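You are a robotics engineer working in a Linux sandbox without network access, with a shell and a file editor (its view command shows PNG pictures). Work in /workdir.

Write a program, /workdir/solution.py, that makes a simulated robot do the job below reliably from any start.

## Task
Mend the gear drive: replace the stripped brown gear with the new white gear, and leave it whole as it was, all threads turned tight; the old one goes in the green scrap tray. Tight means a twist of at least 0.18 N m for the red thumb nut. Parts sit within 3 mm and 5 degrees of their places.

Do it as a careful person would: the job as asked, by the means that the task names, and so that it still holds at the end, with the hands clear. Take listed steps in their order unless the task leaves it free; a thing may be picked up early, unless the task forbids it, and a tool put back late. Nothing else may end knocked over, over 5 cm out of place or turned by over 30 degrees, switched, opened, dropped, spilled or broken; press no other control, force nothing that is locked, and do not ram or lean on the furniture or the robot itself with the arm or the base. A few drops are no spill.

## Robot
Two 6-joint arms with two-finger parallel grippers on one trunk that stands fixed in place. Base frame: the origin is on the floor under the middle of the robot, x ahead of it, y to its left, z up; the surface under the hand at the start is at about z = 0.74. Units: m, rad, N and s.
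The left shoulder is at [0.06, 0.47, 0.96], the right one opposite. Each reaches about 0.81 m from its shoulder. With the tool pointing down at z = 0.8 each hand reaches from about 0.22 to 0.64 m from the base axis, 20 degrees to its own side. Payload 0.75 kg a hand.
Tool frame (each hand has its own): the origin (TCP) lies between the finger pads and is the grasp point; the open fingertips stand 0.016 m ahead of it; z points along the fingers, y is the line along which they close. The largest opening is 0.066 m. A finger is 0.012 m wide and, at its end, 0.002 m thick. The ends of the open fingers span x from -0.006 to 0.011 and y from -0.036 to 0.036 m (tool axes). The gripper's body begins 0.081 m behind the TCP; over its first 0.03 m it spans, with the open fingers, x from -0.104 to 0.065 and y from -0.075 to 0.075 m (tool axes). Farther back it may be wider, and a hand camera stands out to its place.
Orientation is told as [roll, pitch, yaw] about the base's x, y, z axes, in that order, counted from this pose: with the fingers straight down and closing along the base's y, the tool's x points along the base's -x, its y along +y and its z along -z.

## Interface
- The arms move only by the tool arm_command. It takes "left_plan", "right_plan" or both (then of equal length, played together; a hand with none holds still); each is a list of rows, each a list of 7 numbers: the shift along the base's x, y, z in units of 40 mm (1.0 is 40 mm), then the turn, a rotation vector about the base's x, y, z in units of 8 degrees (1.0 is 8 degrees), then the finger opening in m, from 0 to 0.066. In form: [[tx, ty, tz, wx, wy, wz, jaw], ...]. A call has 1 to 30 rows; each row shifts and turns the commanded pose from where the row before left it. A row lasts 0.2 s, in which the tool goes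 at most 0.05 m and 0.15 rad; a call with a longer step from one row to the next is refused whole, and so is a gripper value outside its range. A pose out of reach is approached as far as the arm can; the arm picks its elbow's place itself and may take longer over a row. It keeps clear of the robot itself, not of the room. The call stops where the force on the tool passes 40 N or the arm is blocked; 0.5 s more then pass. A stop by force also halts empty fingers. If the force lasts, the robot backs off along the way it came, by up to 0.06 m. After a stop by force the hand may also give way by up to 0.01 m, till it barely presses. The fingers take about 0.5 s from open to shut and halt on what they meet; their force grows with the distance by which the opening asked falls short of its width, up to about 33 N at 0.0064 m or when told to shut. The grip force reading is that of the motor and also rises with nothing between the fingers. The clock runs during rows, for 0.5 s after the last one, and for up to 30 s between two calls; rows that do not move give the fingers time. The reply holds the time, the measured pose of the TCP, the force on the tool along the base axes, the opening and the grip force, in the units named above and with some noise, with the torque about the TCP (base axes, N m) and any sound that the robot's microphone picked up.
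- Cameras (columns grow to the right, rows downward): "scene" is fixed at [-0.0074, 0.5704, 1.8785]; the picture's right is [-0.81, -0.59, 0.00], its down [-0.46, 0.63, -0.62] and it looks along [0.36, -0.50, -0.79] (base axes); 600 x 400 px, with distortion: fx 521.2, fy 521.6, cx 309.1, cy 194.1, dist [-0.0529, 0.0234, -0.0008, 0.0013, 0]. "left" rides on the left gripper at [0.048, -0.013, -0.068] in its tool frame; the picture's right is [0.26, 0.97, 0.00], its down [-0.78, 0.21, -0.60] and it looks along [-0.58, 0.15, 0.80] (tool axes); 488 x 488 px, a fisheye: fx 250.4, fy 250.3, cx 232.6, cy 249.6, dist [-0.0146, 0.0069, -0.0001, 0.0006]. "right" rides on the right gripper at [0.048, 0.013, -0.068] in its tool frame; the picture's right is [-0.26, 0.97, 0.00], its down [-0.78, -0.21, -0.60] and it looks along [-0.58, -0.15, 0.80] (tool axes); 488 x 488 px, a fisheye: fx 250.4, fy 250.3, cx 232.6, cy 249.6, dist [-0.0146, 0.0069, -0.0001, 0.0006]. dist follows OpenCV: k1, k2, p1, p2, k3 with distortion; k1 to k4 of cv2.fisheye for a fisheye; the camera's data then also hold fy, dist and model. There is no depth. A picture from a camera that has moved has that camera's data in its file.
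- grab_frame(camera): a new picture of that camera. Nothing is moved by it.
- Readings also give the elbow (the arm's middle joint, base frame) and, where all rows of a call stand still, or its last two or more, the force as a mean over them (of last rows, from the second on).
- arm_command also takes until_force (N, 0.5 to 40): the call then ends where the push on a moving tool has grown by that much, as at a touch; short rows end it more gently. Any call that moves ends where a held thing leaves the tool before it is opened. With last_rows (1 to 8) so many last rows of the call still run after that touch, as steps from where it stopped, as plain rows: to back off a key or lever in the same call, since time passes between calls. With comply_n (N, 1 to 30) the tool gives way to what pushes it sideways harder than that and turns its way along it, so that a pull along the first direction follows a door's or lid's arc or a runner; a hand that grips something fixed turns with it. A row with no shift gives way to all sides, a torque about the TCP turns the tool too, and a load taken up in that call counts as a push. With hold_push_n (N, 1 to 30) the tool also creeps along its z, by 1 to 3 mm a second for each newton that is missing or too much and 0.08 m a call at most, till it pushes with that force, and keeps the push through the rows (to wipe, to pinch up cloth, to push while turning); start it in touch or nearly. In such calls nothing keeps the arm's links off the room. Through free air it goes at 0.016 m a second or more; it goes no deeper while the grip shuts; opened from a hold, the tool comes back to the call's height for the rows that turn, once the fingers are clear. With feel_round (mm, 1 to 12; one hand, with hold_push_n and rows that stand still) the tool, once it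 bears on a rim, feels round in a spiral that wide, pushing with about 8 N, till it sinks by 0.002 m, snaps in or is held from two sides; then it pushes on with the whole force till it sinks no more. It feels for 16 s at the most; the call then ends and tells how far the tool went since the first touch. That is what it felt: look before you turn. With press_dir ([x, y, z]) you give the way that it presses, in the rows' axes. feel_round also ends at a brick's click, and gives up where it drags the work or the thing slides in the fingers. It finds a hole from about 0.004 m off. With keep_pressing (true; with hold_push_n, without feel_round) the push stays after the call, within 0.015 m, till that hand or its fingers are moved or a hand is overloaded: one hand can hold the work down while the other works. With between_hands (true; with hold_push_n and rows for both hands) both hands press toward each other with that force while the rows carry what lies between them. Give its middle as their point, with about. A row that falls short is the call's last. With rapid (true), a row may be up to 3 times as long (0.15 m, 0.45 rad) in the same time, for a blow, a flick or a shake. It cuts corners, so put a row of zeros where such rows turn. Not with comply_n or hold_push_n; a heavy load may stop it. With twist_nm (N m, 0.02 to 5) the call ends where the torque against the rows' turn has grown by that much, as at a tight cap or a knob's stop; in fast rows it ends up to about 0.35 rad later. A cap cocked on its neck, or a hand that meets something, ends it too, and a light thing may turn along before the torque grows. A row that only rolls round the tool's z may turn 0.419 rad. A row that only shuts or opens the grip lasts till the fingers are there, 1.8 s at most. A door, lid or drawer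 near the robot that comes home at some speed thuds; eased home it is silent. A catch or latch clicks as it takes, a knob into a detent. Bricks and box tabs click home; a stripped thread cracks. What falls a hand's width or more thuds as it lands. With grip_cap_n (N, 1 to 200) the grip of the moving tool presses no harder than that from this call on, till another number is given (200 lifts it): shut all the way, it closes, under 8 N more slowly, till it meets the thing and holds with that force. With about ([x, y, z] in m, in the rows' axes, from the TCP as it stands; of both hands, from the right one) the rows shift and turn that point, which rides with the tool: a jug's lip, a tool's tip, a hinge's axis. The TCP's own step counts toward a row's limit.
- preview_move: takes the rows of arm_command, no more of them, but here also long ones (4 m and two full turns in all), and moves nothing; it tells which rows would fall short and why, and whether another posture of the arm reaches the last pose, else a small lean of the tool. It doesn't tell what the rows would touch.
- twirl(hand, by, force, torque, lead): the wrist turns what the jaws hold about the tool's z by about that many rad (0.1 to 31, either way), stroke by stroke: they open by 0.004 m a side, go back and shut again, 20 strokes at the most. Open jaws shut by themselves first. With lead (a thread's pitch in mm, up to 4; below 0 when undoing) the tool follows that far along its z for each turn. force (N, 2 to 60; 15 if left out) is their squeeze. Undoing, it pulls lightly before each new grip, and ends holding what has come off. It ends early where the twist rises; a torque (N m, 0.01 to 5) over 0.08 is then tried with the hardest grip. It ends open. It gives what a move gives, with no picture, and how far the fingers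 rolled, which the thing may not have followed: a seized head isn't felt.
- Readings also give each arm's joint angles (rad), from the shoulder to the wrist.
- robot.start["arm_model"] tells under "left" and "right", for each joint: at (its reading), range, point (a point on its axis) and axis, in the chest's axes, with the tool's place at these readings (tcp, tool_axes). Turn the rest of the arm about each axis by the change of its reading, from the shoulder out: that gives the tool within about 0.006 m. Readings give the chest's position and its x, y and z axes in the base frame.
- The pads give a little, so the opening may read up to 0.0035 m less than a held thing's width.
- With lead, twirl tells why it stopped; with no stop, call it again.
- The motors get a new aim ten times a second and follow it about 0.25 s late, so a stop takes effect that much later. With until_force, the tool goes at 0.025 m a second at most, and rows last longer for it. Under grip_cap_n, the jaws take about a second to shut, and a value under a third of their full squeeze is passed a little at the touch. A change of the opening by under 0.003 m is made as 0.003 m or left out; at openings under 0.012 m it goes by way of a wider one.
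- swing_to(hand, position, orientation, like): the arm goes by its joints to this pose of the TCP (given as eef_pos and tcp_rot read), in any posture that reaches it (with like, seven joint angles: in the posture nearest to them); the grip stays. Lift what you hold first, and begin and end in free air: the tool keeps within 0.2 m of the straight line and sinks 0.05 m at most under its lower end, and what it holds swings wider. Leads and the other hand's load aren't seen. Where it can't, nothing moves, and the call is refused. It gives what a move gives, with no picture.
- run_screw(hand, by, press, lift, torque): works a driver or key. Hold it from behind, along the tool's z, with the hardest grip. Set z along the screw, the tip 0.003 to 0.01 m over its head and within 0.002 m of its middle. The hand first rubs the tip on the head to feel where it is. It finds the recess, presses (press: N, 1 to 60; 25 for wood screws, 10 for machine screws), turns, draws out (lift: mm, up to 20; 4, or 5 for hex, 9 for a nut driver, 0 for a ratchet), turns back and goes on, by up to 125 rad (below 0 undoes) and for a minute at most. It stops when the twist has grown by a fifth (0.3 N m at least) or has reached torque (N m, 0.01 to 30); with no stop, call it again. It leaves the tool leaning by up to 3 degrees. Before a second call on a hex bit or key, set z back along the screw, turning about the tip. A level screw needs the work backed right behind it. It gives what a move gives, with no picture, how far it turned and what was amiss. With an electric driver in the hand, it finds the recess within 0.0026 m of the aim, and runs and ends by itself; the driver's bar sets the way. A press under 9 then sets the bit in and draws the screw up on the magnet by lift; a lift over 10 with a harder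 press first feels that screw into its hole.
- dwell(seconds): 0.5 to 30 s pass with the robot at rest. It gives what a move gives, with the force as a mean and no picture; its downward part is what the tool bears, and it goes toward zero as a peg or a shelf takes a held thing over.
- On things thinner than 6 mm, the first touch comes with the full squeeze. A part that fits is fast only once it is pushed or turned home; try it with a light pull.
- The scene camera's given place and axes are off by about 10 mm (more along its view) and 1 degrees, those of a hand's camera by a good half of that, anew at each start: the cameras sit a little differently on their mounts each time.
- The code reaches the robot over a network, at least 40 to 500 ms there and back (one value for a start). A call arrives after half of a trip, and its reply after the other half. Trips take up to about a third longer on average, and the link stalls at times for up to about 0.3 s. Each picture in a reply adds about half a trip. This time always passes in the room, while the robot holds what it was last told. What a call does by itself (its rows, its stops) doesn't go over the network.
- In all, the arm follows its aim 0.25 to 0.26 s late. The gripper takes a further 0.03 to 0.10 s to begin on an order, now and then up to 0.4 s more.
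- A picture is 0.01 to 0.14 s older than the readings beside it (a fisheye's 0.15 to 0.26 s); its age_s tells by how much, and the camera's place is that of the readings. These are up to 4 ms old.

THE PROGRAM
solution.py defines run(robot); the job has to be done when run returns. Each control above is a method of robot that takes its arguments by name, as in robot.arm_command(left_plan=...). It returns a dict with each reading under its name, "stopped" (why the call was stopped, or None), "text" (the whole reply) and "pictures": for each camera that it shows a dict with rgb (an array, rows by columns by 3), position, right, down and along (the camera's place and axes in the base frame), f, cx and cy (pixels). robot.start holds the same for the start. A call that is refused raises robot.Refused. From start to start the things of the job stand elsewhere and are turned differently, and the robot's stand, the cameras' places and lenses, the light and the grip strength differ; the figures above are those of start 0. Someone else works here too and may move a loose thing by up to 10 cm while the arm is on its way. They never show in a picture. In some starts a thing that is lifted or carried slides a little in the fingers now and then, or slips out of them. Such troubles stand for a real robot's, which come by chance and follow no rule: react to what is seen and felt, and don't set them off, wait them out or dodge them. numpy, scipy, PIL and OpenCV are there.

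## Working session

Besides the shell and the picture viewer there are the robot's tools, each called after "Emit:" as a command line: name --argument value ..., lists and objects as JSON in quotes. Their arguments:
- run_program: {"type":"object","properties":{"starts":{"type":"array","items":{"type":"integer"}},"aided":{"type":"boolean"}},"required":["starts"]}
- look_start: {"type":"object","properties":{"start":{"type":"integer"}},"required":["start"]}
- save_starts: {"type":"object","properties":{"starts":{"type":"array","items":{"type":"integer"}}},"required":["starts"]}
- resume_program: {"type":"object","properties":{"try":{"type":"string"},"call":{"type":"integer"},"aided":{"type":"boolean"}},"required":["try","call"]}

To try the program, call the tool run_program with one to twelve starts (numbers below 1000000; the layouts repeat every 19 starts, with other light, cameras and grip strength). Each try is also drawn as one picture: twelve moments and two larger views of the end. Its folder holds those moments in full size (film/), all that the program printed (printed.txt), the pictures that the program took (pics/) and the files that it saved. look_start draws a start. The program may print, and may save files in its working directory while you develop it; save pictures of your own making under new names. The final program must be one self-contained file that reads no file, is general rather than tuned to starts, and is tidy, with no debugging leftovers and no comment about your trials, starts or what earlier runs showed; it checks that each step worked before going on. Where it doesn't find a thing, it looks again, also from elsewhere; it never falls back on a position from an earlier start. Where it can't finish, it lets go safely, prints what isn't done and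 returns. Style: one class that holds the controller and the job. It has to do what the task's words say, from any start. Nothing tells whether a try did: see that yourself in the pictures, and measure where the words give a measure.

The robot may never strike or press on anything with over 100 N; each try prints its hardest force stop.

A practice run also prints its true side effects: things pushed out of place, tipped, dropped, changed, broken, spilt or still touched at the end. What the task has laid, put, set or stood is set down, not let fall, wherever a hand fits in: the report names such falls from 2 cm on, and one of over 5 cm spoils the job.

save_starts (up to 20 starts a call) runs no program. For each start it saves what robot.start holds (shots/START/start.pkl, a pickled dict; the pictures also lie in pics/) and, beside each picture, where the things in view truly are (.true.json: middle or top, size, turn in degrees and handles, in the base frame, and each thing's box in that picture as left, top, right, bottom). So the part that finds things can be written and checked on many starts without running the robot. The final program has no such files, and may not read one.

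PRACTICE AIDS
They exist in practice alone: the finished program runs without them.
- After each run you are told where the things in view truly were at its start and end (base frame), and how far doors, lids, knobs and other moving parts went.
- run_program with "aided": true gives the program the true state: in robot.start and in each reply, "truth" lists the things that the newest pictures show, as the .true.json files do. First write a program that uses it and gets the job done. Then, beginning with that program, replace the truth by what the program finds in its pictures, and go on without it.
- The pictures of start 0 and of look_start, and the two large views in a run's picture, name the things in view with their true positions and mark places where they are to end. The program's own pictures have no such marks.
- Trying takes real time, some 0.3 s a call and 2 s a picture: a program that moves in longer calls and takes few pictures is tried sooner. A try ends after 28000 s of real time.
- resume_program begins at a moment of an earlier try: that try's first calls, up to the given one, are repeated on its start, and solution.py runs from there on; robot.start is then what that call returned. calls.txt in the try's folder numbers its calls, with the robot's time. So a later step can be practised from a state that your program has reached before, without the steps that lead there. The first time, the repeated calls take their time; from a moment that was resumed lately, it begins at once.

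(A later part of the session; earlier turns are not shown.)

```bash
cd /workdir && cat nut.py; sed -n 140,620p solution.py
```

```text
import re,glob,sys
for f in sorted(glob.glob(f'runs/{sys.argv[1]}*/log.txt')):
    t=open(f).read(); i=t.find('MARK screw')
    if i<0: continue
    t=t[i:]
    rows=[(l.split()[0],float(re.search(r'Mz (\S+)',l).group(1)),*map(float,re.search(r'T \[\S+, \S+, (\S+)\] (\S+)',l).groups())) for l in t.split('\n') if ' Mz ' in l and re.search(r' T \[',l)]
    if not rows: continue
    y0=rows[0][3]; k=max(i for i,r in enumerate(rows) if r[0]=='rolled')
    w=lambda y:(y0-y+90)%360-90
    print(f[5:-8],'y0',y0,rows[0][2],'drags',[r[1] for r in rows if r[0]=='rolled'][:-1],'| end',[(r[0][0],r[1],w(r[3])) for r in rows[k:]])
def rims(drums):
    """The edges of a stack of drums with a bore through it."""
    return np.vstack([circle(radius, z, int(12 + 1200 * radius), teeth=teeth) for radius, *ends, teeth in drums
                      for z in ends] + [circle(BORE, z, 16) for z in (0, drums[-1][2])])


def behind(body, eye, points, margin):
    """Which points the solid, grown by margin, hides from the eye."""
    normals, offsets = body.planes[:, :3], body.planes[:, 3] - margin
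    at_point, at_eye = points @ normals.T + offsets, normals @ eye + offsets
    crossing = at_point / (at_point - at_eye + 1e-12)
    enters = np.where(at_point > 0, np.where(at_eye > 0, 2, crossing), 0).max(1)
    leaves = np.where((at_eye > 0) & (at_point <= 0), crossing, 1).min(1)
    return enters < leaves


def inside(part, points, margin):
    """Whether any of the points, given in the part's frame, lies within margin of it."""
    return any(((points @ body.planes[:, :3].T + body.planes[:, 3]).max(1) < margin).any() for body in SOLIDS[part])


def sample(image, pixels):
    pixels = pixels.astype(np.float32)
    return cv2.remap(image, pixels[..., 0], pixels[..., 1], cv2.INTER_LINEAR, borderMode=cv2.BORDER_REPLICATE)


def fill_hull(image, pixels):
    cv2.fillConvexPoly(image, cv2.convexHull(np.rint(np.clip(pixels, -2000, 2000) * 8).astype(np.int32)), 1, shift=3)


# ---------------------------------------------------------------- the robot
HANDS = ("left", "right")
JOINTS = [0, 1, 3, 4, 5, 6]
OPEN = 0.066
JAW_ROOM = 0.016
PAD_X = 0.0035
REACH = 0.594
ROLL_LIMIT = 2.9
WRIST_DRAG = 0.14
LEANS = (0, 0.1, -0.1, 0.2, -0.2, 0.35, -0.35, 0.5, -0.5, 0.62, -0.62, 0.75, -0.75, 0.87, -0.87)
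# A stance to look from: the distance, the roll, and the leans ahead and aside.
SURVEY_STANCES = ((0.13, 0.9, 0, 0), (0.11, 0.5, 0.35, 0.25), (0.11, -0.5, 0.35, -0.25), (0.1, -1.2, 0, 0),
                  (0.1, 0, 0, 0), (0.12, 1.4, 0.2, 0), (0.14, -0.6, 0.2, 0), (0.1, 0.4, 0, -0.2))
JOINT_STRIDE = 0.13
JOINT_PLAY = np.array([0.0046, 0.0137, 0.0062, 0.002, 0.001, 0.0045])
JOINT_SAG = np.array([0.0, -0.022, -0.009, 0.0, 0.0, 0.0])
JOINT_DOUBT = np.array([0.025, 0.012, 0.015, 0.06, 0.035, 0.06])
MOUNT_DOUBT = np.array([0.005, 0.004, 0.006, 0.007, 0.007, 0.007])
VIEW_NOISE = np.diag(np.array([0.0003] * 3 + [0.002] * 3) ** 2)
FINGER_EDGES = np.vstack([line((-0.0013, -0.0001, 0.015), (0.0095, 0.0, 0.0152), 7)[1:-1],
                          line((-0.0247, 0.0063, -0.05), (-0.0013, -0.0001, 0.015), 24)[:-1],
                          line((0.0086, 0.0024, 0.0141), (0.0155, 0.0169, -0.02), 18)])
FINGER = solid([(0.0097, 0, 0.0152), (-0.0013, 0, 0.015), (0.0097, 0.002, 0.0152), (-0.0247, 0.0063, -0.05),
                (0.0155, 0.018, -0.02), (0.02, 0.03, -0.04), (0.029, 0.006, -0.045), (0.029, 0.04, -0.045),
                (-0.03, 0.04, -0.07), (-0.03, 0.01, -0.08), (0.02, 0.04, -0.08)], 0.004)
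GRIPPER_BODY = box(-0.11, 0.075, -0.08, 0.08, -0.13, -0.076, 0.008)
CAMERA_BODY = box(-0.025, 0.025, -0.025, 0.025, -0.03, 0.004, 0.006)

# ---------------------------------------------------------------- the things
TABLE_Z = 0.74
BASE_HEIGHT = 0.03
SHAFT_Y = 0.0187
BORE = 0.0033
TEETH = 0.0014
CLUSTER_TEETH = 40
PITCH = 0.001
THREAD_TURNS = 6
THREAD = THREAD_TURNS * PITCH
MOST_MOVES = 24
TIGHT = 0.18
TRAY_FLOOR = 0.004
WORK_MIDDLE = np.array([0.42, 0.0])
WORK_RADIUS = 0.4
CELL = 0.0025
MAP_CORNER, MAP_SHAPE = np.array([0.1, -0.6]), (320, 480)
CLUTTER_HEIGHT = 0.06
CRUISE_HEIGHT = 0.04
NAMES = {"nut": "red thumb nut", "bridge": "blue bridge", "black": "black gear", "brown": "brown gear",
         "white": "white gear", "tray": "green scrap tray"}
SEATS = {"nut": (0, -SHAFT_Y, 0.0437), "bridge": (0, 0, 0), "black": (0, -SHAFT_Y, 0),
         "brown": (0, SHAFT_Y, 0), "white": (0, SHAFT_Y, 0)}
# The axis of each part whose two ends look the same.
LIKE_ENDS = {"bridge": 1, "black": 2}
CLUSTER = [(0.0102, 0, 0.002, 0), (0.025, 0.002, 0.0092, TEETH), (0.01, 0.0092, 0.0336, TEETH)]
DRUMS = {"nut": [(0.0061, 0, 0.005, 0), (0.0128, 0.005, 0.016, 0)], "brown": CLUSTER, "white": CLUSTER,
         "black": [(0.01, 0, 0.012, 0), (0.0275, 0.012, 0.022, TEETH), (0.01, 0.022, 0.035, 0)]}
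SOLIDS = {
    "base": [box(-0.035, 0.0483, -0.0648, 0.0648, -0.03, 0), box(-0.0195, 0.0192, -0.0845, 0.0845, -0.03, -0.0267),
             box(0.0483, 0.103, 0.006, 0.031, -0.028, -0.003), drum(0.0075, 0, 0.01, 0.0325, SHAFT_Y),
             drum(0.003, 0, 0.045, y=SHAFT_Y), drum(0.003, 0, 0.055, y=-SHAFT_Y)],
    "bridge": [box(-0.0149, 0.0149, -0.064, 0.064, 0.0367, 0.0437)]
    + [box(-0.0149, 0.0149, s * 0.0525, s * 0.064, 0, 0.0437) for s in (1, -1)],
    "tray": [box(-0.0455, 0.0455, -0.0505, 0.0505, 0, TRAY_FLOOR)]
    + [box(s * 0.0445, s * 0.0475, -0.049, 0.049, 0, 0.024) for s in (1, -1)]
    + [box(-0.044, 0.044, s * 0.0495, s * 0.0525, 0, 0.024) for s in (1, -1)],
    **{part: [drum(*size[:3]) for size in drums] for part, drums in DRUMS.items()},
}
CLOUDS = {name: np.vstack([body.cloud for body in bodies]) for name, bodies in SOLIDS.items()}
MIDDLES = {name: cloud.mean(0) * [0, 0, 1] for name, cloud in CLOUDS.items()}
RADII = {name: np.linalg.norm(cloud - MIDDLES[name], axis=1).max() for name, cloud in CLOUDS.items()}
EDGES = {
    "base": np.vstack([rectangle(-0.035, 0.0483, -0.0648, 0.0648, 0, 18, 28)] + [
        line(a, b, n) for s in (1, -1) for a, b, n in (
            ((-0.0195, s * 0.065, -0.0267), (-0.0195, s * 0.0845, -0.0267), 4),
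            ((0.0192, s * 0.065, -0.0267), (0.0192, s * 0.0845, -0.0267), 4),
            ((-0.0195, s * 0.0845, -0.0267), (0.0192, s * 0.0845, -0.0267), 7))]),
    "bridge": np.vstack([rectangle(-0.0149, 0.0149, -0.064, 0.064, 0.0437, 7, 28)]
                        + [circle(0.0035, z, 10, y=y) for y in (SHAFT_Y, -SHAFT_Y) for z in (0.0367, 0.0437)]
                        + [line((x, -0.0525, 0.0367), (x, 0.0525, 0.0367), 20) for x in (-0.0149, 0.0149)]
                        + [line((x, s * y, 0), (x, s * y, z), 6) for x in (-0.0149, 0.0149) for s in (1, -1)
                           for y, z in ((0.064, 0.0437), (0.0525, 0.0367))]
                        + [rectangle(-0.0149, 0.0149, s * 0.0525, s * 0.064, 0, 5, 2) for s in (1, -1)]),
    "tray": np.vstack([line((s * 0.0475, -0.044, z), (s * 0.0475, 0.044, z), 16) for s in (1, -1) for z in (0, 0.024)]
                      + [line((-0.039, s * 0.0525, z), (0.039, s * 0.0525, z), 16) for s in (1, -1)
                         for z in (0, 0.024)]),
    **{part: rims(drums) for part, drums in DRUMS.items()},
}
# Where the pads take a part: a point of it, the line of closing (None: any across its axis), the width
# there and how far ahead of the TCP the point lies. Only a part's first pinch is exact enough to fit it.
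CLUSTER_PINCHES = [Pinch((0, 0, 0.02), None, 0.0185, 0.01), Pinch((0, 0, 0.028), None, 0.0185, 0.01),
                   Pinch((0, 0, 0.0056), None, 0.0485, 0.011)]
PINCHES = {"nut": [Pinch((0, 0, 0.0095), None, 0.0245, 0.01), Pinch((0, 0, 0.008), None, 0.0245, 0.0125),
                   Pinch((0, 0, 0.012), None, 0.0245, 0.012)], "brown": CLUSTER_PINCHES, "white": CLUSTER_PINCHES,
           "black": [Pinch((0, 0, 0.031), None, 0.0195, 0.01), Pinch((0, 0, 0.004), None, 0.0195, 0.01),
                     Pinch((0, 0, 0.017), None, 0.0535, 0.01)],
           "bridge": [Pinch((0, 0, 0.04), 0, 0.0295, 0.004)]
           + [Pinch((x, y, 0.012), 1, 0.0115, 0.01) for x in (0.008, -0.008) for y in (0.0583, -0.0583)]}
# How far a pose may be off: metres along, and radians about, the axes of the base or (in hand) of the tool.
RESTING = np.array([0.003, 0.003, 0.0002, 0.003, 0.003, 0.05])
ON_SHAFT = np.array([0.0002, 0.0002, 0.003, 0.003, 0.003, 0.005])
ANYHOW = np.array([0.0015] * 3 + [0.06] * 3)
IN_HAND = np.array([0.0003, 0.0003, 0.003, 0.005, 0.06, 0.005])

STEPS = (("nut", "table"), ("bridge", "table"), ("black", "table"), ("brown", "tray"),
         ("white", "seat"), ("black", "seat"), ("bridge", "seat"), ("nut", "seat"), ("brown", "tray"))
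PLACES = {"tray": "in the scrap tray", "seat": "fitted in its place"}


def opening_for(pinch):
    return min(OPEN, pinch.width + JAW_ROOM)


class Mishap(Exception):
    """Something went wrong that a new attempt may put right."""


class Unfinished(Exception):
    """A step of the job could not be done."""


class GearMender:
    def __init__(self, robot):
        self.robot = robot
        self.reply = robot.start
        self.arm = {hand: self.arm_model(hand) for hand in HANDS}
        self.jaw = {hand: OPEN for hand in HANDS}
        self.lag = {hand: np.zeros(6) for hand in HANDS}
        self.told_mount = {hand: inverse(self.read_pose(hand)) @ self.told_camera(robot.start["pictures"][hand])
                           for hand in HANDS}
        # Unknowns: for each hand six joint offsets and six mount errors, then the drive's x, y, z and yaw.
        self.prior = np.r_[np.zeros(26), TABLE_Z + BASE_HEIGHT, 0.0]
        self.prior_weight = np.diag(np.r_[JOINT_DOUBT, MOUNT_DOUBT, JOINT_DOUBT, MOUNT_DOUBT,
                                          0.04, 0.04, 0.002, 0.2] ** -2.0)
        self.state = self.prior.copy()
        self.covariance = np.linalg.inv(self.prior_weight)
        self.sightings = []
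        self.calibrated = set()
        self.resting = set()
        self.hand = None
        self.held = self.grip = self.pinch = None
        self.failed_picks = []
        self.seated = {"nut", "bridge", "black", "brown"}
        self.nut_rise = 0.0
        self.nut_twist = 0.0
        self.loose = {}
        self.last_seen = {}
        self.bare = np.zeros(MAP_SHAPE, bool)
        self.covered = np.zeros(MAP_SHAPE, bool)

    # ------------------------------------------------------------ kinematics
    def arm_model(self, hand):
        model, chest = self.reply["arm_model"][hand], np.array(self.reply["chest position"])
        axes, points = np.array(model["axis"])[JOINTS], np.array(model["point"])[JOINTS] + chest
        tool = frame(model["tcp"] + chest, Rotation.from_matrix(np.array(model["tool_axes"]).T).as_matrix())
        return {"at": np.array(model["at"])[JOINTS], "points": points, "range": np.array(model["range"])[JOINTS],
                "axes": axes / np.linalg.norm(axes, axis=1)[:, None], "tool": tool,
                "shoulder": points[1], "wrist": apply(inverse(tool), points[4])}

    def forward(self, hand, joints):
        """The tool's pose at these joint angles, and its Jacobian."""
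        arm, pose, axes, points = self.arm[hand], np.eye(4), [], []
        for axis, point, angle in zip(arm["axes"], arm["points"], joints - arm["at"]):
            axes.append(pose[:3, :3] @ axis)
            points.append(apply(pose, point))
            rotation = turn(axis * angle)
            pose = pose @ frame(point - rotation @ point, rotation)
        pose = pose @ arm["tool"]
        return pose, np.vstack([np.cross(axes, pose[:3, 3] - points).T, np.transpose(axes)])

    def solve(self, hand, goal, joints):
        """Joint angles near the given ones for this pose, and how far they miss it."""
        for _ in range(20):
            pose, jacobian = self.forward(hand, joints)
            error = difference(goal, pose)
            if np.abs(error).max() < 1e-6:
                break
            step = np.linalg.solve(jacobian.T @ jacobian + 1e-6 * np.eye(6), jacobian.T @ error)
            joints = joints + step * min(1, 0.5 / np.abs(step).max())
        return joints, np.abs(error).max()

    def stretch(self, hand, pose):
        """How far the wrist is from the shoulder when the tool has this pose."""
        return length(apply(pose, self.arm[hand]["wrist"]) - self.arm[hand]["shoulder"])

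    def bearing(self, hand, point):
        away = np.subtract(point[:2], self.arm[hand]["shoulder"][:2])
        return np.arctan2(away[1], away[0])

    def nearest_hand(self, point):
        return min(HANDS, key=lambda hand: length(point[:2] - self.arm[hand]["shoulder"][:2]))

    def posture(self, hand, pose):
        """The joint angles for this pose, elbow up and wrist bent; None where the arm can't take it."""
        if self.stretch(hand, pose) > REACH:
            return None
        arm = self.arm[hand]
        swing = self.bearing(hand, apply(pose, arm["wrist"])) - self.bearing(hand, arm["points"][4])
        joints = np.array([arm["at"][0] + swing * arm["axes"][0, 2], 0.6, 1.3, 0, 1.2, 0])
        seed, jacobian = self.forward(hand, joints)
        relative = seed[:3, :3].T @ pose[:3, :3]
        joints[5] = np.arctan2(relative[1, 0] - relative[0, 1], relative[0, 0] + relative[1, 1]) * (
            jacobian[3:, 5] @ seed[:3, 2])
        joints, miss = self.solve(hand, pose, joints)
        joints[5] = (joints[5] + np.pi) % (2 * np.pi) - np.pi
        low, high = arm["range"].T
        fine = miss < 1e-4 and joints[4] > 0.12 and abs(joints[3]) < 1.8
        return joints if fine and (joints > low + 0.03).all() and (joints < high - 0.03).all() else None

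    def strain(self, hand, pose):
        """How awkward this pose is for the arm; infinite where it leaves the wrist no room to move."""
        joints = self.posture(hand, pose)
        if joints is None or joints[4] < 0.3 or abs(joints[3]) > 1.5 or abs(joints[5]) > 2.8:
            return np.inf
        wrist = 0.1 * abs(joints[3]) + 2 * max(0, 0.5 - joints[4]) + 0.06 * abs(joints[5])
        return max(0, self.stretch(hand, pose) - 0.565) * 30 + wrist

    def within_reach(self, hand, pose):
        """The pose, leaned away from the shoulder as far as its reach needs."""
        bearing = self.bearing(hand, pose[:3, 3])
        lean = 0.02 * np.array([0, 0, 0, np.sin(bearing), -np.cos(bearing), 0])
        for _ in range(50):
            if self.stretch(hand, pose) < REACH - 0.002:
                break
            pose = moved(pose, lean)
        return pose

    def read_pose(self, hand):
        rotation = Rotation.from_euler("xyz", self.reply[hand + "_tcp_rot"]).as_matrix()
        return frame(self.reply[hand + "_eef_pos"], rotation @ pointing(0))

    def read_joints(self, hand):
        return self.solve(hand, self.read_pose(hand), np.array(self.reply[hand + "_joint angles"])[JOINTS])[0]

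    def offsets(self, hand):
        return self.state[12 * HANDS.index(hand):][:6]

    def mount(self, hand):
        return moved(self.told_mount[hand], self.state[12 * HANDS.index(hand) + 6:][:6])

    def tool(self, view=None):
        """Where the working hand's tool truly is, or where a view's tool was."""
        hand, joints = (view["hand"], view["joints"]) if view else (self.hand, self.read_joints(self.hand))
        return self.forward(hand, joints + self.offsets(hand))[0]

    # ------------------------------------------------------------ where things are
    def drive(self):
        return upright(*self.state[24:])

    def table(self):
        return self.state[26] - BASE_HEIGHT

    def seat(self, part):
        return raised(self.drive() @ frame(SEATS[part]), self.nut_rise if part == "nut" else 0)

    def things(self):
        """The pose of each thing that is known and not in hand."""
        return {"base": self.drive(), **{part: self.seat(part) for part in sorted(self.seated)}, **self.loose}

    def forget(self, part):
        if part in self.things():
            self.last_seen[part] = self.things()[part]
        self.seated.discard(part)
        self.loose.pop(part, None)

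    @staticmethod
    def cells(points):
        index = np.clip(np.rint((points[..., :2] - MAP_CORNER) / CELL).astype(int), 0, np.subtract(MAP_SHAPE, 1))
        return index[..., 0], index[..., 1]

    def heights(self, without=None, clutter=CLUTTER_HEIGHT):
        """A map of how high the table, the things (lost ones where they were last) and all other clutter stand."""
        heights = self.table() + clutter * ndimage.binary_opening(self.covered & ~self.bare, np.ones((4, 4)))
        for name, pose in {**self.last_seen, **self.things()}.items():
            if name not in (without, self.held):
                cloud = apply(pose, CLOUDS[name])
                np.maximum.at(heights, self.cells(cloud), cloud[:, 2])
        return ndimage.grey_dilation(heights, size=(3, 3))

    def floor(self, point):
        """The height of what a part stands on at this place: the drive's plate, the tray's floor or the table."""
        for name in {"base", "tray"} & set(self.things()):
            pose, corners = self.things()[name], SOLIDS[name][0].corners
            local = apply(inverse(pose), point)
            if ((corners.min(0) < local) & (local < corners.max(0)))[:2].all():
                return pose[2, 3] + corners[:, 2].max()
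        return self.table()

    def gripper_cloud(self, hand, opening):
        finger = FINGER.cloud + [0, opening / 2, 0]
        return np.vstack([finger, finger * [1, -1, 1], GRIPPER_BODY.cloud, apply(self.mount(hand), CAMERA_BODY.cloud)])

    def moving_cloud(self):
        """Points of the gripper and of what it holds, in the tool's frame."""
        if not self.held:
            return self.gripper_cloud(self.hand, self.jaw[self.hand])
        return np.vstack([self.gripper_cloud(self.hand, self.pinch.width), apply(self.grip, CLOUDS[self.held])])

    def clearance(self, heights, pose, cloud):
        points = apply(pose, cloud)
        return (points[:, 2] - heights[self.cells(points)]).min()

    def clear_of(self, pose, margin):
        """The pose, raised till the hand and its load are that far over everything."""
        return raised(pose, max(0, margin - self.clearance(self.heights(), pose, self.moving_cloud())))

    # ------------------------------------------------------------ motion
    def call(self, control, **arguments):
        try:
            self.reply = getattr(self.robot, control)(**arguments)
        except self.robot.Refused as refusal:
            raise Mishap(f"a call was refused ({refusal})") from None
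        if self.held and self.reply[self.hand + "_grip_width"] < 0.6 * self.pinch.width:
            part, self.held = self.held, None
            self.last_seen[part] = self.laid_flat(part, self.tool() @ self.grip)
            raise Mishap(f"the {NAMES[part]} left the fingers")
        return self.reply["stopped"]

    def play(self, steps, rest=0, **options):
        plan = [[*(step[:3] / 0.04).tolist(), *(np.degrees(step[3:]) / 8).tolist(), float(self.jaw[self.hand])]
                for step in list(steps) + [np.zeros(6)] * rest]
        return self.call("arm_command", **{self.hand + "_plan": plan}, **options)

    def follow(self, path, rest=2, **options):
        """Takes the tool through these poses, with each joint's aim led by its sag and its friction play."""
        hand = self.hand
        joints, offsets, lag = self.read_joints(hand), self.offsets(hand), self.lag[hand]
        start, aim, rows = joints, self.forward(hand, joints + JOINT_SAG + lag)[0], []
        for pose in path:
            following, miss = self.solve(hand, pose, joints + offsets)
            if miss > 1e-3:
                raise Mishap(f"the way is out of the {hand} arm's reach")
            change = following - offsets - joints
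            lag = lag + np.clip(np.abs(change) / 0.0012, 0, 1) ** 2 * (np.sign(change) * JOINT_PLAY - lag)
            count = int(1 + np.abs(change[:3]).max() / JOINT_STRIDE)
            for _ in range(count):
                joints, before = joints + change / count, aim
                aim = self.forward(hand, joints + JOINT_SAG + lag)[0]
                rows.append(difference(aim, before))
        self.lag[hand] = np.zeros(6)
        for first in range(0, len(rows), 28):
            stopped = self.play(rows[first:first + 28], rest if first + 28 >= len(rows) else 0, **options)
            if stopped:
                return stopped
        reached = self.read_joints(hand)
        self.lag[hand] = np.where((reached - start) * lag > 0.002 * JOINT_PLAY, lag,
                                  np.clip(joints + lag - reached, -JOINT_PLAY, JOINT_PLAY))
        return None

    @staticmethod
    def straight(start, goal, stride):
        way = difference(goal, start)
        count = int(1 + max(length(way[:3]) / stride, length(way[3:]) / 0.08))
        return [moved(start, way * (index + 1) / count) for index in range(count)]

    def move(self, goal, stride=0.02, **options):
        return self.follow(self.straight(self.tool(), goal, stride), **options)

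    def settle(self, goal, near, tries=6):
        """Corrects till the tool is that near the goal; twice as much is allowed in height."""
        for _ in range(tries):
            tool = self.tool()
            error = difference(goal, tool)
            error[2] *= abs(error[2]) > 2 * near
            if max(length(error[:3]), length(error[3:]) * 0.05) < near:
                return
            if self.move(moved(tool, 0.8 * error)):
                raise Mishap("the hand met something")
        if length(difference(goal, self.tool())[:3]) > 0.005:
            raise Mishap("the hand is held off its place")

    def descend(self, stages, **options):
        """Comes down by these poses. The joints keep their direction, so each stage mends the last one's error."""
        for stage in stages:
            if self.tool()[2, 3] > stage[2, 3] + 0.001:
                if self.move(self.within_reach(self.hand, stage), stride=0.008, **options):
                    return False
        return True

    def travel(self, goal, margin=0.012):
        """Goes to a pose in free air, no higher on the way than it takes to clear everything."""
        hand, start = self.hand, self.tool()
        goal = self.within_reach(hand, goal)
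        first, last = self.read_joints(hand) + self.offsets(hand), self.posture(hand, goal)
        if last is None:
            raise Mishap(f"a place is out of the {hand} arm's reach")
        count = int(1 + max(length(goal[:3, 3] - start[:3, 3]) / 0.03, np.abs(last - first).max() / 0.22))
        way = []
        for share in np.linspace(0, 1, 3 * count + 1):
            pose = self.forward(hand, first + share * (last - first))[0]
            way.append(frame(start[:3, 3] + share * (goal[:3, 3] - start[:3, 3]), pose[:3, :3]))
        heights, cloud = np.maximum(self.heights(), self.table() + CRUISE_HEIGHT), self.moving_cloud()
        lacks = [margin - self.clearance(heights, pose, cloud) for pose in way]
        level = max([pose[2, 3] + lack for pose, lack in zip(way, lacks) if lack > 0], default=0)
        way = [self.within_reach(hand, raised(pose, max(0, level - pose[2, 3]))) for pose in way[::3]]
        path = way[1:]
        if level > start[2, 3]:
            path = self.straight(start, way[0], 0.02) + way
        if level > goal[2, 3]:
            path = path + way[-1:] + self.straight(way[-1], goal, 0.02)
        if self.follow(path, rapid=True):
            raise Mishap("the hand met something")

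    def set_jaw(self, opening):
        if opening != self.jaw[self.hand]:
            self.jaw[self.hand] = opening
            self.play([], 1)
        return self.reply[self.hand + "_grip_width"]

    def withdraw(self, hand):
        """Takes a hand to its own side, clear of the work and of the other hand."""
        if hand not in self.resting:
            self.hand, shoulder = hand, self.arm[hand]["shoulder"]
            self.travel(frame(shoulder * [1, 0.85, 1] + [0.25, 0, 0.02], pointing(0)), margin=0.03)
            self.resting.add(hand)

    def use(self, hand):
        self.withdraw(HANDS[1 - HANDS.index(hand)])
        self.resting.discard(hand)
        self.hand = hand

    # ------------------------------------------------------------ pictures
    @staticmethod
    def told_camera(picture):
        axes = np.c_[picture["right"], picture["down"], picture["along"]]
        return frame(picture["position"], Rotation.from_matrix(axes).as_matrix())

    def view_of(self, hand, picture):
        return dict(picture, hand=hand, joints=self.read_joints(hand), jaw=self.reply[hand + "_grip_width"],
                    image=cv2.GaussianBlur(picture["rgb"].astype(np.float32), (0, 0), 0.6))

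    def look(self):
        view = self.view_of(self.hand, self.robot.grab_frame(camera=self.hand)["pictures"][self.hand])
        if self.hand in self.calibrated:
            self.map_table(view)
        return view

    def look_at(self, hand, target, distance, roll=0.0, ahead=0.0, aside=0.0):
        """Points a hand at the target from that far, leaning ahead and aside as seen from its shoulder."""
        self.use(hand)
        self.set_jaw(OPEN)
        bearing = self.bearing(hand, target)
        for extra in sorted(np.arange(-0.5, 0.91, 0.1), key=abs):
            rotation = turn((0, 0, bearing)) @ turn((aside, -ahead - extra, 0)) @ pointing(roll)
            pose = self.clear_of(frame(target - distance * rotation[:, 2], rotation), 0.025)
            if self.strain(hand, pose) < 1:
                self.travel(pose)
                return self.look()
        raise Mishap(f"a place is out of the {hand} hand's sight")

    def camera(self, view):
        return self.tool(view) @ self.mount(view["hand"])
```

```bash
cd /workdir && sed -n 620,1130p solution.py
```

```text
        return self.tool(view) @ self.mount(view["hand"])

    @staticmethod
    def project(view, points):
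        """Pixels of points given in a hand camera's frame."""
        radius = np.hypot(points[..., 0], points[..., 1]) + 1e-12
        angle = np.arctan2(radius, points[..., 2])
        scale = angle * np.polyval([*view["dist"][::-1], 1], angle ** 2) / radius
        return points[..., :2] * scale[..., None] * [view["f"], view["fy"]] + [view["cx"], view["cy"]]

    def rays(self, view, pixels):
        """Directions, in the base frame, in which these pixels look."""
        flat = (np.asarray(pixels) - [view["cx"], view["cy"]]) / [view["f"], view["fy"]]
        bent = np.linalg.norm(flat, axis=-1, keepdims=True) + 1e-12
        angle = bent / np.polyval([*view["dist"][::-1], 1], bent ** 2)
        return np.concatenate([flat / bent * np.sin(angle), np.cos(angle)], -1) @ self.camera(view)[:3, :3].T

    def on_level(self, view, pixels, height):
        """Where the rays of these pixels come down to that height."""
        eye, rays = self.camera(view)[:3, 3], self.rays(view, pixels)
        return eye + rays * (height - eye[2]) / np.minimum(rays[..., 2:], -0.05)

    def in_camera(self, view):
        """The pose of each known thing in a view's camera frame."""
        to_camera = inverse(self.camera(view))
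        poses = {name: to_camera @ pose for name, pose in self.things().items()}
        if self.held:
            poses[self.held] = inverse(self.mount(view["hand"])) @ self.grip
        return poses

    def finger_frames(self, view):
        to_camera = inverse(self.mount(view["hand"]))
        return [to_camera @ frame((0, side * view["jaw"] / 2, 0), np.diag([1, side, 1])) for side in (1, -1)]

    def visible(self, view, points, things):
        """Which points (camera frame) lie in the picture and behind neither a finger nor a thing."""
        pixels = self.project(view, points)
        height, width = view["image"].shape[:2]
        seen = (pixels > 6).all(1) & (pixels < [width - 7, height - 7]).all(1)
        seen &= np.arctan2(np.hypot(*points[:, :2].T), points[:, 2]) < 1.05
        bodies = [(FINGER, pose, 0.001) for pose in self.finger_frames(view)]
        bodies += [(body, pose, -0.0004) for name, pose in things.items() for body in SOLIDS[name]]
        for body, pose, margin in bodies:
            to_body = inverse(pose)
            seen &= ~behind(body, to_body[:3, 3], apply(to_body, points), margin)
        return seen

    def shadow(self, view, bodies, grow):
        """The pixels that these pairs of a solid and its pose (camera frame) take up."""
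        mask = np.zeros(view["image"].shape[:2], np.uint8)
        for body, pose in bodies:
            points = apply(pose, body.cloud)
            points = points[points[:, 2] > 0.35 * np.hypot(points[:, 0], points[:, 1])]
            if len(points) > 2:
                fill_hull(mask, self.project(view, points))
        return cv2.dilate(mask, np.ones((2 * grow + 1,) * 2, np.uint8)) > 0

    def blind(self, view):
        """The pixels that show the gripper, or nothing."""
        if "blind" not in view:
            rows, columns = np.indices(view["image"].shape[:2])
            across, down = (columns - view["cx"]) / view["f"], (rows - view["cy"]) / view["fy"]
            view["blind"] = (self.shadow(view, [(FINGER, pose) for pose in self.finger_frames(view)], 4)
                             | (np.hypot(across, down) > 1.0) | (down > 0.35))
        return view["blind"]

    def taken(self, view, names):
        """The pixels that these known things take up."""
        poses = self.in_camera(view)
        return self.shadow(view, [(body, poses[name]) for name in names if name in poses for body in SOLIDS[name]], 3)

    def colours(self, view):
        """For the table and each part, which pixels have its colour, judged against the table's own."""
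        if "colours" in view:
            return view["colours"]
        smooth = cv2.GaussianBlur(view["image"], (0, 0), 0.8).transpose(2, 0, 1)
        (red, green, blue), clipped = np.log(smooth + 4), smooth > 250
        # Clipped channels are guessed from the others, so that wood in glare does not pass for white.
        glare = clipped[1] & ~clipped[2] & (cv2.blur(smooth[1], (61, 61)) > 235)
        green = np.where(glare, np.maximum(green, blue + 0.2), green)
        red = np.where(clipped[0], np.maximum(red, green + 0.65 * (green - blue)), red)
        tones, seen = np.stack([red - blue, green - (red + blue) / 2, green], -1), ~self.blind(view)
        warm = seen & (abs(tones[..., 0] - 0.37) < 0.2) & (abs(tones[..., 1] - 0.04) < 0.07) & (green > 4)
        usual = np.median(tones[warm], 0) if warm.sum() > 500 else np.array([0.37, 0.04, 5.1])
        wood = (warm & (abs(tones - usual) < [0.1, 0.05, 0.8]).all(2)).astype(np.float32)
        shrunk = cv2.resize(np.dstack([(tones - usual) * wood[..., None], wood]).astype(np.float32), (61, 61),
                            interpolation=cv2.INTER_AREA)
        local = cv2.resize(cv2.GaussianBlur(shrunk, (0, 0), 4), wood.shape[::-1])
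        warmth, tint, light = (tones - usual - local[..., :3] / (local[..., 3:] + 0.02)).transpose(2, 0, 1)
        grey = (warmth < -0.12) & (warmth > -0.5) & (abs(tint) < 0.12)
        unshaded = np.clip(-0.37 - 0.27 * light, -0.07, 0.1)
        masks = {"table": (warmth > -0.12) & (warmth < 0.22) & (abs(tint) < 0.07) & (light > -1.0),
                 "nut": (warmth > 0.3) & (tint < -0.2), "bridge": (warmth < -0.55) & (abs(tint) < 0.2),
                 "tray": (tint > 0.18) & (warmth < -0.05), "brown": (warmth > 0.25) & (abs(tint) < 0.2),
                 "black": (light < -0.45) & (warmth > -0.55) & (warmth < unshaded) & (abs(tint) < 0.15),
                 "white": grey & (light > -0.45)}
        view["colours"], view["warmth"] = {name: mask & seen for name, mask in masks.items()}, warmth
        return view["colours"]

    def part_mask(self, view, part):
        """The pixels that may show a part. The white gear is told from the steel base by its warmer tone."""
        mask, kernel = self.colours(view)[part], np.ones((3, 3))
        if part == "black":
            mask = mask & ~self.taken(view, ["bridge"]) | ndimage.binary_opening(mask, iterations=12)
        if part == "white":
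            steel = mask & self.taken(view, ["base"])
            if steel.any():
                mask = mask & ~(steel & (view["warmth"] < np.percentile(view["warmth"][steel], 25) + 0.09))
        mask = cv2.morphologyEx(mask.astype(np.uint8), cv2.MORPH_OPEN, kernel, iterations=1 + (part == "white"))
        mask = cv2.morphologyEx(mask, cv2.MORPH_CLOSE, kernel, iterations=2)
        if part in ("white", "tray"):
            for contour in cv2.findContours(mask, cv2.RETR_EXTERNAL, cv2.CHAIN_APPROX_SIMPLE)[0]:
                if len(contour) > 2 and (part == "tray" or cv2.contourArea(contour) < 0.05 * mask.size):
                    fill_hull(mask, contour[:, 0])
        return mask

    def map_table(self, view):
        """Notes which cells of the table the view shows bare, and which covered."""
        places = MAP_CORNER + CELL * np.moveaxis(np.indices(MAP_SHAPE), 0, -1)
        points = apply(inverse(self.camera(view)), np.dstack([places, np.full(MAP_SHAPE, self.table())]))
        pixels = self.project(view, points)
        hidden = self.blind(view) | self.taken(view, SOLIDS)
        hidden[[0, -1]] = hidden[:, [0, -1]] = True
        seen = (sample(hidden.astype(np.uint8), pixels) == 0) & (np.linalg.norm(points, axis=2) < 0.42)
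        wood = sample(cv2.erode(self.colours(view)["table"].astype(np.uint8), np.ones((2, 2))), pixels) > 0
        self.bare |= seen & wood
        self.covered = np.where(seen, ~wood, self.covered)

    # ------------------------------------------------------------ fitting edges
    def linearise(self, view, pose, edges):
        """Pixels, normals and roughness of edge samples, and how a twist of the pose moves them along the normals."""
        points = apply(pose, edges[:, :3])
        pixels = self.project(view, points)
        slope = np.stack([self.project(view, points + 1e-5 * axis) - pixels for axis in pose[:3, :3].T], -1) / 1e-5
        tangent = np.einsum("nij,nj->ni", slope, edges[:, 3:6])
        scale = np.linalg.norm(tangent, axis=1) + 1e-9
        normal = tangent[:, ::-1] * [-1, 1] / scale[:, None]
        push = np.einsum("ni,nij->nj", normal, slope)
        return pixels, normal, scale * edges[:, 6], np.c_[push, np.cross(edges[:, :3], push)]

    @staticmethod
    def edge_peaks(image, pixels, normal, rough, reach):
        """Offsets along the normals, and the strength of the edge that peaks at each (0 for none)."""
        offsets = np.arange(-reach - 0.5, reach + 0.51, 0.5)
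        grid = pixels[:, None] + offsets[None, :, None] * normal[:, None]
        across = (normal * np.maximum(0.5, 0.7 * rough)[:, None])[:, None]
        along = (normal[:, ::-1] * [1, -1] * np.maximum(1.2, 1.1 * rough)[:, None])[:, None]
        step = sum(sample(image, grid + side * along + across) - sample(image, grid + side * along - across)
                   for side in (-1, -0.5, 0, 0.5, 1)) / 5
        slope = np.linalg.norm(step, axis=2)
        before, here, after = slope[:, :-2], slope[:, 1:-1], slope[:, 2:]
        peak = (here >= before) & (here > after)
        shift = 0.25 * (before - after) / np.minimum(before - 2 * here + after, -1e-6)
        return offsets[1:-1] + peak * shift, peak * here ** 2 / (here ** 2 + (8 + rough[:, None]) ** 2)

    def likely_twists(self, view, pose, doubt, edges, count):
        """The few of many random twists of a pose that bring most edge samples near edges of the picture."""
        pixels, normal, rough, slope = self.linearise(view, pose, edges)
        spread = np.sqrt(np.einsum("ni,ij,nj->n", slope, doubt, slope).mean())
        reach = min(40, int(3 * spread) + 3)
        offsets, strength = self.edge_peaks(view["image"], pixels, normal, rough, reach)
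        grid = np.arange(-reach, reach + 0.1, 0.5)
        bells = np.exp(-0.5 * ((grid[:, None] - offsets[:, None]) / max(1.0, spread / 4)) ** 2)
        field = (strength[:, None] * bells).max(2)
        random = np.random.default_rng(0).multivariate_normal(np.zeros(6), 1.5 * doubt, 3000)
        cells = np.clip(np.rint(2 * (random @ slope.T + reach)).astype(int), 0, len(grid) - 1)
        merit = field[np.arange(len(edges)), cells].sum(1)
        return [np.zeros(6), *random[np.argsort(-merit)[:count - 1]]], spread / 2

    def fit(self, view, pose, doubt, edges, twists, spread):
        """Fits edge samples to the picture, near a pose (camera frame) with this covariance, from each twist.

        Gives the best twist, the share of samples that lie on an edge, and the fit's normal equations."""
        image, weight = view["image"], np.linalg.inv(doubt)
        best = None
        for twist in twists:
            for width in np.geomspace(np.clip(spread, 1.2, 8), 0.8, 7):
                pixels, normal, rough, slope = self.linearise(view, pose @ nudge(twist), edges)
                widths = np.hypot(width, 0.35 * rough)
                offsets, strength = self.edge_peaks(image, pixels, normal, rough, int(2.5 * widths.max()) + 1)
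                match = strength * np.exp(-0.5 * (offsets / widths[:, None]) ** 2)
                pick = np.arange(len(edges)), match.argmax(1)
                trust = strength[pick] / (1 + (offsets[pick] / widths) ** 2) ** 2 / np.maximum(widths, 1.0) ** 2
                matrix, vector = slope.T @ (trust[:, None] * slope), slope.T @ (trust * offsets[pick])
                step = np.linalg.solve(matrix + weight, vector - weight @ twist)
                twist, vector = twist + step, vector - matrix @ step
            merit = match[pick].sum() - 0.25 * twist @ weight @ twist
            if best is None or merit > best[0]:
                best = merit, twist, match[pick].mean(), matrix, vector
        return best[1:]

    @staticmethod
    def outline(part, pose):
        """A part's edge samples, with the flanks of its drums as a camera at the pose's origin sees them."""
        eye, edges = inverse(pose)[:2, 3], [EDGES[part]]
        for radius, low, high, teeth in DRUMS.get(part, ()):
            radius += 0.7 * teeth
            if length(eye) > 1.5 * radius:
                for angle in np.arctan2(eye[1], eye[0]) + np.array([1, -1]) * np.arccos(radius / length(eye)):
                    x, y = radius * np.cos(angle), radius * np.sin(angle)
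                    edges.append(line((x, y, low), (x, y, high), int(1 + (high - low) / 0.003)))
        return np.vstack(edges)

    def fit_shown(self, view, pose, doubt, edges_at, starts):
        """Fits the edge samples that show at a pose, then those that show where that leads.

        Gives the pose, the share and the normal equations, or None where too little shows."""
        twist = np.zeros(6)
        for first in (True, False):
            edges = edges_at(pose @ nudge(twist))
            if len(edges) < 15:
                return None
            begin = self.likely_twists(view, pose, doubt, edges, starts) if first else ([twist], 1.5)
            twist, *quality = self.fit(view, pose, doubt, edges, *begin)
        return pose @ nudge(twist), *quality

    def fit_part(self, view, part, pose, doubt, starts=6):
        """Fits a part from a pose in the camera's frame. Gives its pose there, the share and the information."""
        things = self.in_camera(view)

        def edges_at(place):
            edges = self.outline(part, place)
            return edges[self.visible(view, apply(place, edges[:, :3]), {**things, part: place})]

        found, share, matrix, _ = self.fit_shown(view, pose, doubt, edges_at, starts) or (pose, 0, np.zeros((6, 6)), 0)
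        return found, share, np.linalg.solve(np.eye(6) + matrix @ VIEW_NOISE, matrix)

    # ------------------------------------------------------------ calibration
    def calibrate_mount(self, view):
        """Finds the camera's place on its gripper from the outlines of the open fingers."""
        finger = FINGER_EDGES + [0, view["jaw"] / 2, 0, 0, 0, 0, 0]
        edges = np.vstack([finger, finger * [1, -1, 1, -1, 1, -1, 1]])
        to_camera = inverse(self.told_mount[view["hand"]])
        shade = np.log(cv2.GaussianBlur(view["image"].mean(2), (0, 0), 1.5) + 10)
        normal, shift = self.linearise(view, to_camera, edges)[1], np.zeros(3)
        for step, count in ((0.002, 8), (0.0005, 4)):
            shifts = shift + step * np.stack(np.meshgrid(*[np.arange(-count, count + 1)] * 3), -1).reshape(-1, 3)
            pixels = self.project(view, apply(to_camera, edges[None, :, :3] + shifts[:, None]))
            contrast = sample(shade, pixels - 3 * normal) - sample(shade, pixels + 3 * normal)
            shift = shifts[np.clip(contrast, -0.8, 0.8).mean(1).argmax()]
        doubt = np.diag(np.array([0.002] * 3 + [0.008] * 3) ** 2)
        pose, share, matrix, vector = self.fit_shown(view, to_camera @ frame(shift), doubt, lambda _: edges, 1)
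< truncated lines 243-265 >
...."""
        soften = np.linalg.inv(np.eye(6) + matrix @ VIEW_NOISE)
        self.sightings.append((view["hand"], view["joints"], what, pose, soften @ matrix, soften @ vector))
        for _ in range(1 if view["hand"] in self.calibrated else 3):
            total, pull = self.prior_weight.copy(), self.prior_weight @ (self.prior - self.state)
            for hand, joints, kind, seen, weight, lean in self.sightings:
                expected, slope = self.predict(hand, joints, kind)
                total += slope.T @ weight @ slope
                pull += slope.T @ (lean - weight @ twist_of(inverse(seen) @ expected))
            self.covariance = np.linalg.inv(total)
            self.state = self.state + self.covariance @ pull

    def fit_drive(self, view, pose, doubt, starts):
        edges = np.vstack([EDGES["base"]] + [EDGES[part] + [*SEATS[part], 0, 0, 0, 0] for part in ("bridge", "nut")
                                             if part in self.seated and (part != "nut" or self.nut_rise == 0)])
        things = self.in_camera(view)

        def edges_at(place):
            shift = place @ inverse(things["base"])
            shown = self.visible(view, apply(place, edges[:, :3]), {
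                name: other if name == self.held else shift @ other for name, other in things.items()})
            return edges[shown & (shown.sum() >= 40)]

        return self.fit_shown(view, pose, doubt, edges_at, starts) or (pose, 0.0, None, None)

    def sight_drive(self, view):
        """Fits the drive in a view and, where that holds, learns from it."""
        pose, slope = self.predict(view["hand"], view["joints"], "drive")
        doubt = slope @ self.covariance @ slope.T + 4 * VIEW_NOISE
        found, share, *equations = self.fit_drive(view, pose, doubt, 6)
        if share > 0.55:
            self.add_sighting(view, "drive", found, *equations)
        return share > 0.55

    def drive_guesses(self, view):
        """Poses of the drive that would put its red nut on a blue bar of the bridge's size."""
        level = TABLE_Z + BASE_HEIGHT
        reds, blues = self.colours(view)["nut"], self.colours(view)["bridge"]
        count, labels = cv2.connectedComponents(cv2.dilate((reds | blues).astype(np.uint8), np.ones((3, 3))))
        guesses = []
        for label in range(1, count):
            red, blue = (np.argwhere(mask & (labels == label))[:, ::-1] for mask in (reds, blues))
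            if len(red) < 25 or len(blue) < len(red):
                continue
            nut = self.on_level(view, red, level + 0.055)[:, :2]
            bar = self.on_level(view, blue, level + 0.04)[:, :2]
            spreads, axes = np.linalg.eigh(np.cov(bar.T))
            if 0.003 < nut.std(0).mean() < 0.012 and 0.015 < np.sqrt(spreads[1]) < 0.06:
                for along in (axes[:, 1], -axes[:, 1]):
                    guesses.append(upright(*(nut.mean(0) + SHAFT_Y * along), level, np.arctan2(-along[0], along[1])))
        return guesses

    def lock_on_drive(self, hand, near):
        """Finds the drive from above with a hand that is not calibrated yet."""
        view = self.look_at(hand, np.r_[near[:2], TABLE_Z + BASE_HEIGHT], 0.17, roll=-self.bearing(hand, near) / 2)
        to_camera, fits = inverse(self.camera(view)), []
        for guess in self.drive_guesses(view):
            if length(guess[:2, 3] - near[:2]) > 0.15:
                continue
            doubt = doubt_of(guess, [0.003, 0.003, 0.01, 0.05, 0.05, 0.06], guess[:3, 3] + [0, 0, 0.055])
            fits.append((*self.fit_drive(view, to_camera @ guess, doubt, 12), guess))
        found, share, matrix, vector, guess = max(fits, key=lambda fit: fit[1], default=[0] * 5)
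        if share < 0.6:
            return False
        if not self.calibrated:
            self.prior[[24, 25, 27]] = self.state[[24, 25, 27]] = *guess[:2, 3], np.arctan2(guess[1, 0], guess[0, 0])
        self.add_sighting(view, "drive", found, matrix, vector)
        return True

    def survey(self, hand, places):
        """Calibrates a hand by looking at the drive from all round, and maps the table meanwhile."""
        if not any(self.attempt(self.lock_on_drive, hand, place) for place in places):
            raise Unfinished("the gear drive was not found")
        views = []
        for stance in SURVEY_STANCES:
            view = self.attempt(self.look_at, hand, self.drive()[:3, 3], *stance)
            if view and self.sight_drive(view):
                views.append(view)
            if len(views) == 5:
                break
        if len(views) < 3:
            raise Unfinished(f"the {hand} hand could not be calibrated on the drive")
        self.calibrated.add(hand)
        for view in views:
            self.map_table(view)

    def sweep(self, near):
        """Places spread over the work area, the nearest first."""
        places = [np.array([x, y, TABLE_Z]) for x in (0.33, 0.53) for y in (-0.3, -0.1, 0.1, 0.3)]
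        return [np.r_[near[:2], TABLE_Z]] + sorted(places, key=lambda place: length(place[:2] - near[:2]))

    def prepare(self):
        """Calibrates both hands, and makes sure of the tray and the new gear before anything is taken apart."""
        places = self.sweep(WORK_MIDDLE)
        for hand in HANDS:
            others = (self.attempt(self.look_at, hand, place, 0.2) for place in places)
            views = chain([self.view_of(hand, self.robot.start["pictures"][hand])], others)
            if not any(view and self.calibrate_mount(view) for view in views):
                raise Unfinished(f"the {hand} camera does not show its fingers")
        for hand in HANDS:
            self.survey(hand, places)
            places = [self.drive()[:3, 3] + [0, aside, 0] for aside in (0, 0.04, -0.04)]
        for part in ("tray", "white"):
            self.search(part)

    # ------------------------------------------------------------ finding loose things
    def candidates(self, view, part):
        """Places where the view shows a patch of about the part's colour and size, each with how odd its size is."""
        count, labels, stats, middles = cv2.connectedComponentsWithStats(self.part_mask(view, part))
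        eye, heights = self.camera(view)[:3, 3], self.heights(part, clutter=0)
        usual = {"bridge": 0.004, "tray": 0.01}.get(part, 2.2 * RADII[part] ** 2)
        ground = self.colours(view)["table"] | self.colours(view)["tray"] | self.taken(view, SOLIDS)
        found = [(apply(pose, MIDDLES[part]), 0) for pose in self.standing_gears(view)] if part == "white" else []
        for label in range(1, count):
            ray = self.on_level(view, middles[label], self.table() + np.arange(0.1, -0.002, -0.002)[:, None])
            place = ray[max(0, np.argmax(ray[:, 2] < heights[self.cells(ray)] + 0.001) - 8)]
            area = stats[label, cv2.CC_STAT_AREA]
            size = area * (length(place - eye) / view["f"]) ** 2 / usual
            if area > 40 and 0.25 < size < 2.5:
                near = ndimage.distance_transform_edt(labels != label)
                if np.mean(ground[(near > 3) & (near < 9)]) > 0.6:
                    found.append((place, abs(np.log(size))))
        return [(place, odd) for place, odd in found if length(place[:2] - WORK_MIDDLE) < WORK_RADIUS]

    def close_up(self, view, part, place):
        """A small pinhole picture round a place: its camera, the part's patch in it and each pixel's weight."""
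        eye = self.camera(view)[:3, 3]
        along = (place - eye) / length(place - eye)
        camera = frame(eye, Rotation.align_vectors([along], [[0, 0, 1]])[0].as_matrix())
        focus = 32 * length(place - eye) / (RADII[part] + 0.025)
        grid = np.dstack([*np.meshgrid(*[np.arange(64) - 31.5] * 2), np.full((64, 64), focus)])
        pixels = self.project(view, grid @ camera[:3, :3].T @ self.camera(view)[:3, :3])
        patch = sample(self.part_mask(view, part) * np.float32(1), pixels) > 0.5
        labels = ndimage.label(ndimage.binary_dilation(patch))[0]
        nearby = np.hypot(grid[..., 0], grid[..., 1]) < 32 * RADII[part] / (RADII[part] + 0.025)
        sizes = np.bincount(labels[nearby & patch], minlength=1)
        patch &= (sizes > 0.1 * sizes.max())[np.minimum(labels, len(sizes) - 1)] & (labels < len(sizes))
        hidden = sample(self.taken(view, set(SOLIDS) - {part}) * np.float32(1), pixels)
        weight = np.where(patch, 1, (1 - 0.7 * hidden) * (1 - sample(self.blind(view) * np.float32(1), pixels)))
        return inverse(camera), focus, patch, weight

    @staticmethod
    def overlap(part, pose, close_ups):
        """How well the part's silhouette in this pose covers its patches: intersection over union."""
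        total = 0
        for to_camera, focus, patch, weight in close_ups:
            drawn, seen = np.zeros((64, 64), np.uint8), to_camera @ pose
            for body in SOLIDS[part]:
                points = apply(seen, body.corners)
                fill_hull(drawn, points[:, :2] / np.maximum(points[:, 2:], 0.01) * focus + 31.5)
            both = np.count_nonzero(drawn & patch)
            total += both / (np.vdot(weight, drawn) + np.count_nonzero(patch) - both + 10)
        return total / len(close_ups)

    def toothiness(self, view, pose):
        """How much of the picture's contrast round the white gear's rim, from 0 to 1, has the beat of its teeth."""
        radius, *faces, _ = CLUSTER[1]
        place, shares = inverse(self.camera(view)) @ pose, [0]
        for height in faces:
            points = apply(place, circle(radius, height, 8 * CLUSTER_TEETH)[:, :3])
            shown = self.visible(view, points, {**self.in_camera(view), "white": place}).reshape(-1, 32).all(1)
            shades = sample(view["image"].mean(2), self.project(view, points).reshape(-1, 32, 2))[shown]
            power = np.abs(np.fft.rfft(shades)[:, 1:]) ** 2
            shares.append((power[:, 3] / (power.sum(1) + 2000)).sum() / max(4, len(shades)))
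        return max(shares)

    def standing_gears(self, view):
        """Poses in which the white gear stands on the drive or, either way up, on the table, by its ring of teeth."""
        (radius, low, high, _), top, cell = CLUSTER[1], CLUSTER[2][2], 0.0008
        x, y = np.mgrid[-35:36, -35:36] * cell
        ring = np.exp(1j * CLUSTER_TEETH * np.arctan2(y, x) - ((np.hypot(x, y) - radius) / 0.001) ** 2)
        shade = view["image"].mean(2)
        detail = np.clip(shade - cv2.GaussianBlur(shade, (0, 0), 3), -15, 15)
        others = ndimage.binary_opening(self.colours(view)["brown"] | self.colours(view)["black"], iterations=4)
        others = ndimage.binary_dilation(others, iterations=8) | self.taken(view, ["black", "brown"])
        detail[others | self.blind(view)] = 0
        for level, flip, face in ((0, 0, high), (BASE_HEIGHT, 0, high), (top, np.pi, -low)):
            middle = self.on_level(view, (view["cx"], 0.7 * view["cy"]), self.table() + level + face)
            grid = middle + cell * np.dstack([*np.mgrid[-250:250, -250:250], np.zeros((500, 500))])
            flat = sample(detail, self.project(view, apply(inverse(self.camera(view)), grid)))
            beat = np.abs(signal.fftconvolve(flat, ring, "same"))
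            pose = frame(grid[np.unravel_index(beat.argmax(), beat.shape)] - [0, 0, face], turn((flip, 0, 0)))
            if self.toothiness(view, pose) > 0.25:
                yield pose

    @staticmethod
    def triangulate(close_ups, place):
        """The point nearest to the rays through the middles of the patches."""
        total, pull = 0.01 * np.eye(3), 0.01 * place
        for to_camera, focus, patch, _ in close_ups:
            if patch.any():
                camera = inverse(to_camera)
                ray = camera[:3, :3] @ np.r_[np.argwhere(patch).mean(0)[::-1] - 31.5, focus]
                across = np.eye(3) - np.outer(ray, ray) / (ray @ ray)
                total, pull = total + across, pull + across @ camera[:3, 3]
        return np.linalg.solve(total, pull)

    def likely_poses(self, part, close_ups, place):
        """The poses, of all ways that the part can lie, whose silhouettes fit best."""
        steps = np.arange(0, 2 * np.pi, np.pi / 12)
        if part in DRUMS:
            angles = [(yaw, 0, tilt) for tilt in steps[:13] for yaw in steps[::1 if np.sin(tilt) > 0.1 else 24]]
        else:
            angles = list(product(steps[:12], *([[0], [0]] if part == "tray" else [(0, 0.4, -0.4), steps[::2]])))
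        poses = [frame(place, rotation) @ frame(-MIDDLES[part])
                 for rotation in Rotation.from_euler("ZXY", angles).as_matrix()]
        poses.sort(key=lambda pose: -self.overlap(part, pose, close_ups))
        chosen = []
        for pose in poses:
            if len(chosen) < 7 and all(pose[:3, 2] @ other[:3, 2] < 0.9 for other in chosen):
                chosen.append(pose)
        random, spread = np.random.default_rng(0), np.array([0.004] * 3 + [0.2 * (part != "tray")] * 2 + [0.2])
        for pose in chosen:
            best, middle = self.overlap(part, pose, close_ups), pose @ frame(MIDDLES[part])
            for scale in np.geomspace(1, 0.08, 250):
                trial = moved(middle, scale * spread * random.normal(size=6) * (random.random(6) < 0.5))
                score = self.overlap(part, trial @ frame(-MIDDLES[part]), close_ups)
                if score > best:
                    best, middle = score, trial
            yield middle @ frame(-MIDDLES[part])

    def fit_views(self, views, part, pose, spread):
        """Fits a part to one view after the other. Gives its pose and the mean share."""
        doubt, shares = doubt_of(pose, spread, apply(pose, MIDDLES[part])), []
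        for view in views:
            camera = self.camera(view)
            found, share, information = self.fit_part(view, part, inverse(camera) @ pose, doubt + VIEW_NOISE, 4)
            pose, doubt = camera @ found, np.linalg.inv(np.linalg.inv(doubt) + information)
            shares.append(share)
        return pose, np.mean(shares)

    def laid_flat(self, part, pose):
        """The pose turned onto the side that is most nearly down, and set on the floor under it."""
        down, middle = -pose[2, :3], apply(pose, MIDDLES[part])
        side = down * (abs(down) == abs(down).max())
        if part in DRUMS and not side[2]:
            side = down * [1, 1, 0]
        rotation = pose[:3, :3] @ Rotation.align_vectors([down], [side])[0].as_matrix()
        pose = frame(middle, rotation) @ frame(-MIDDLES[part])
        return raised(pose, self.floor(middle) - apply(pose, CLOUDS[part])[:, 2].min())

    def likeness(self, views, part, pose, close_ups):
        """How well a pose explains the part's colour. The white gear, which has little, has to show its teeth."""
        overlap = self.overlap(part, pose, close_ups)
        if part != "white":
            return overlap
        return max(overlap, 0.8) if max(self.toothiness(view, pose) for view in views) > 0.22 else overlap - 0.3
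```

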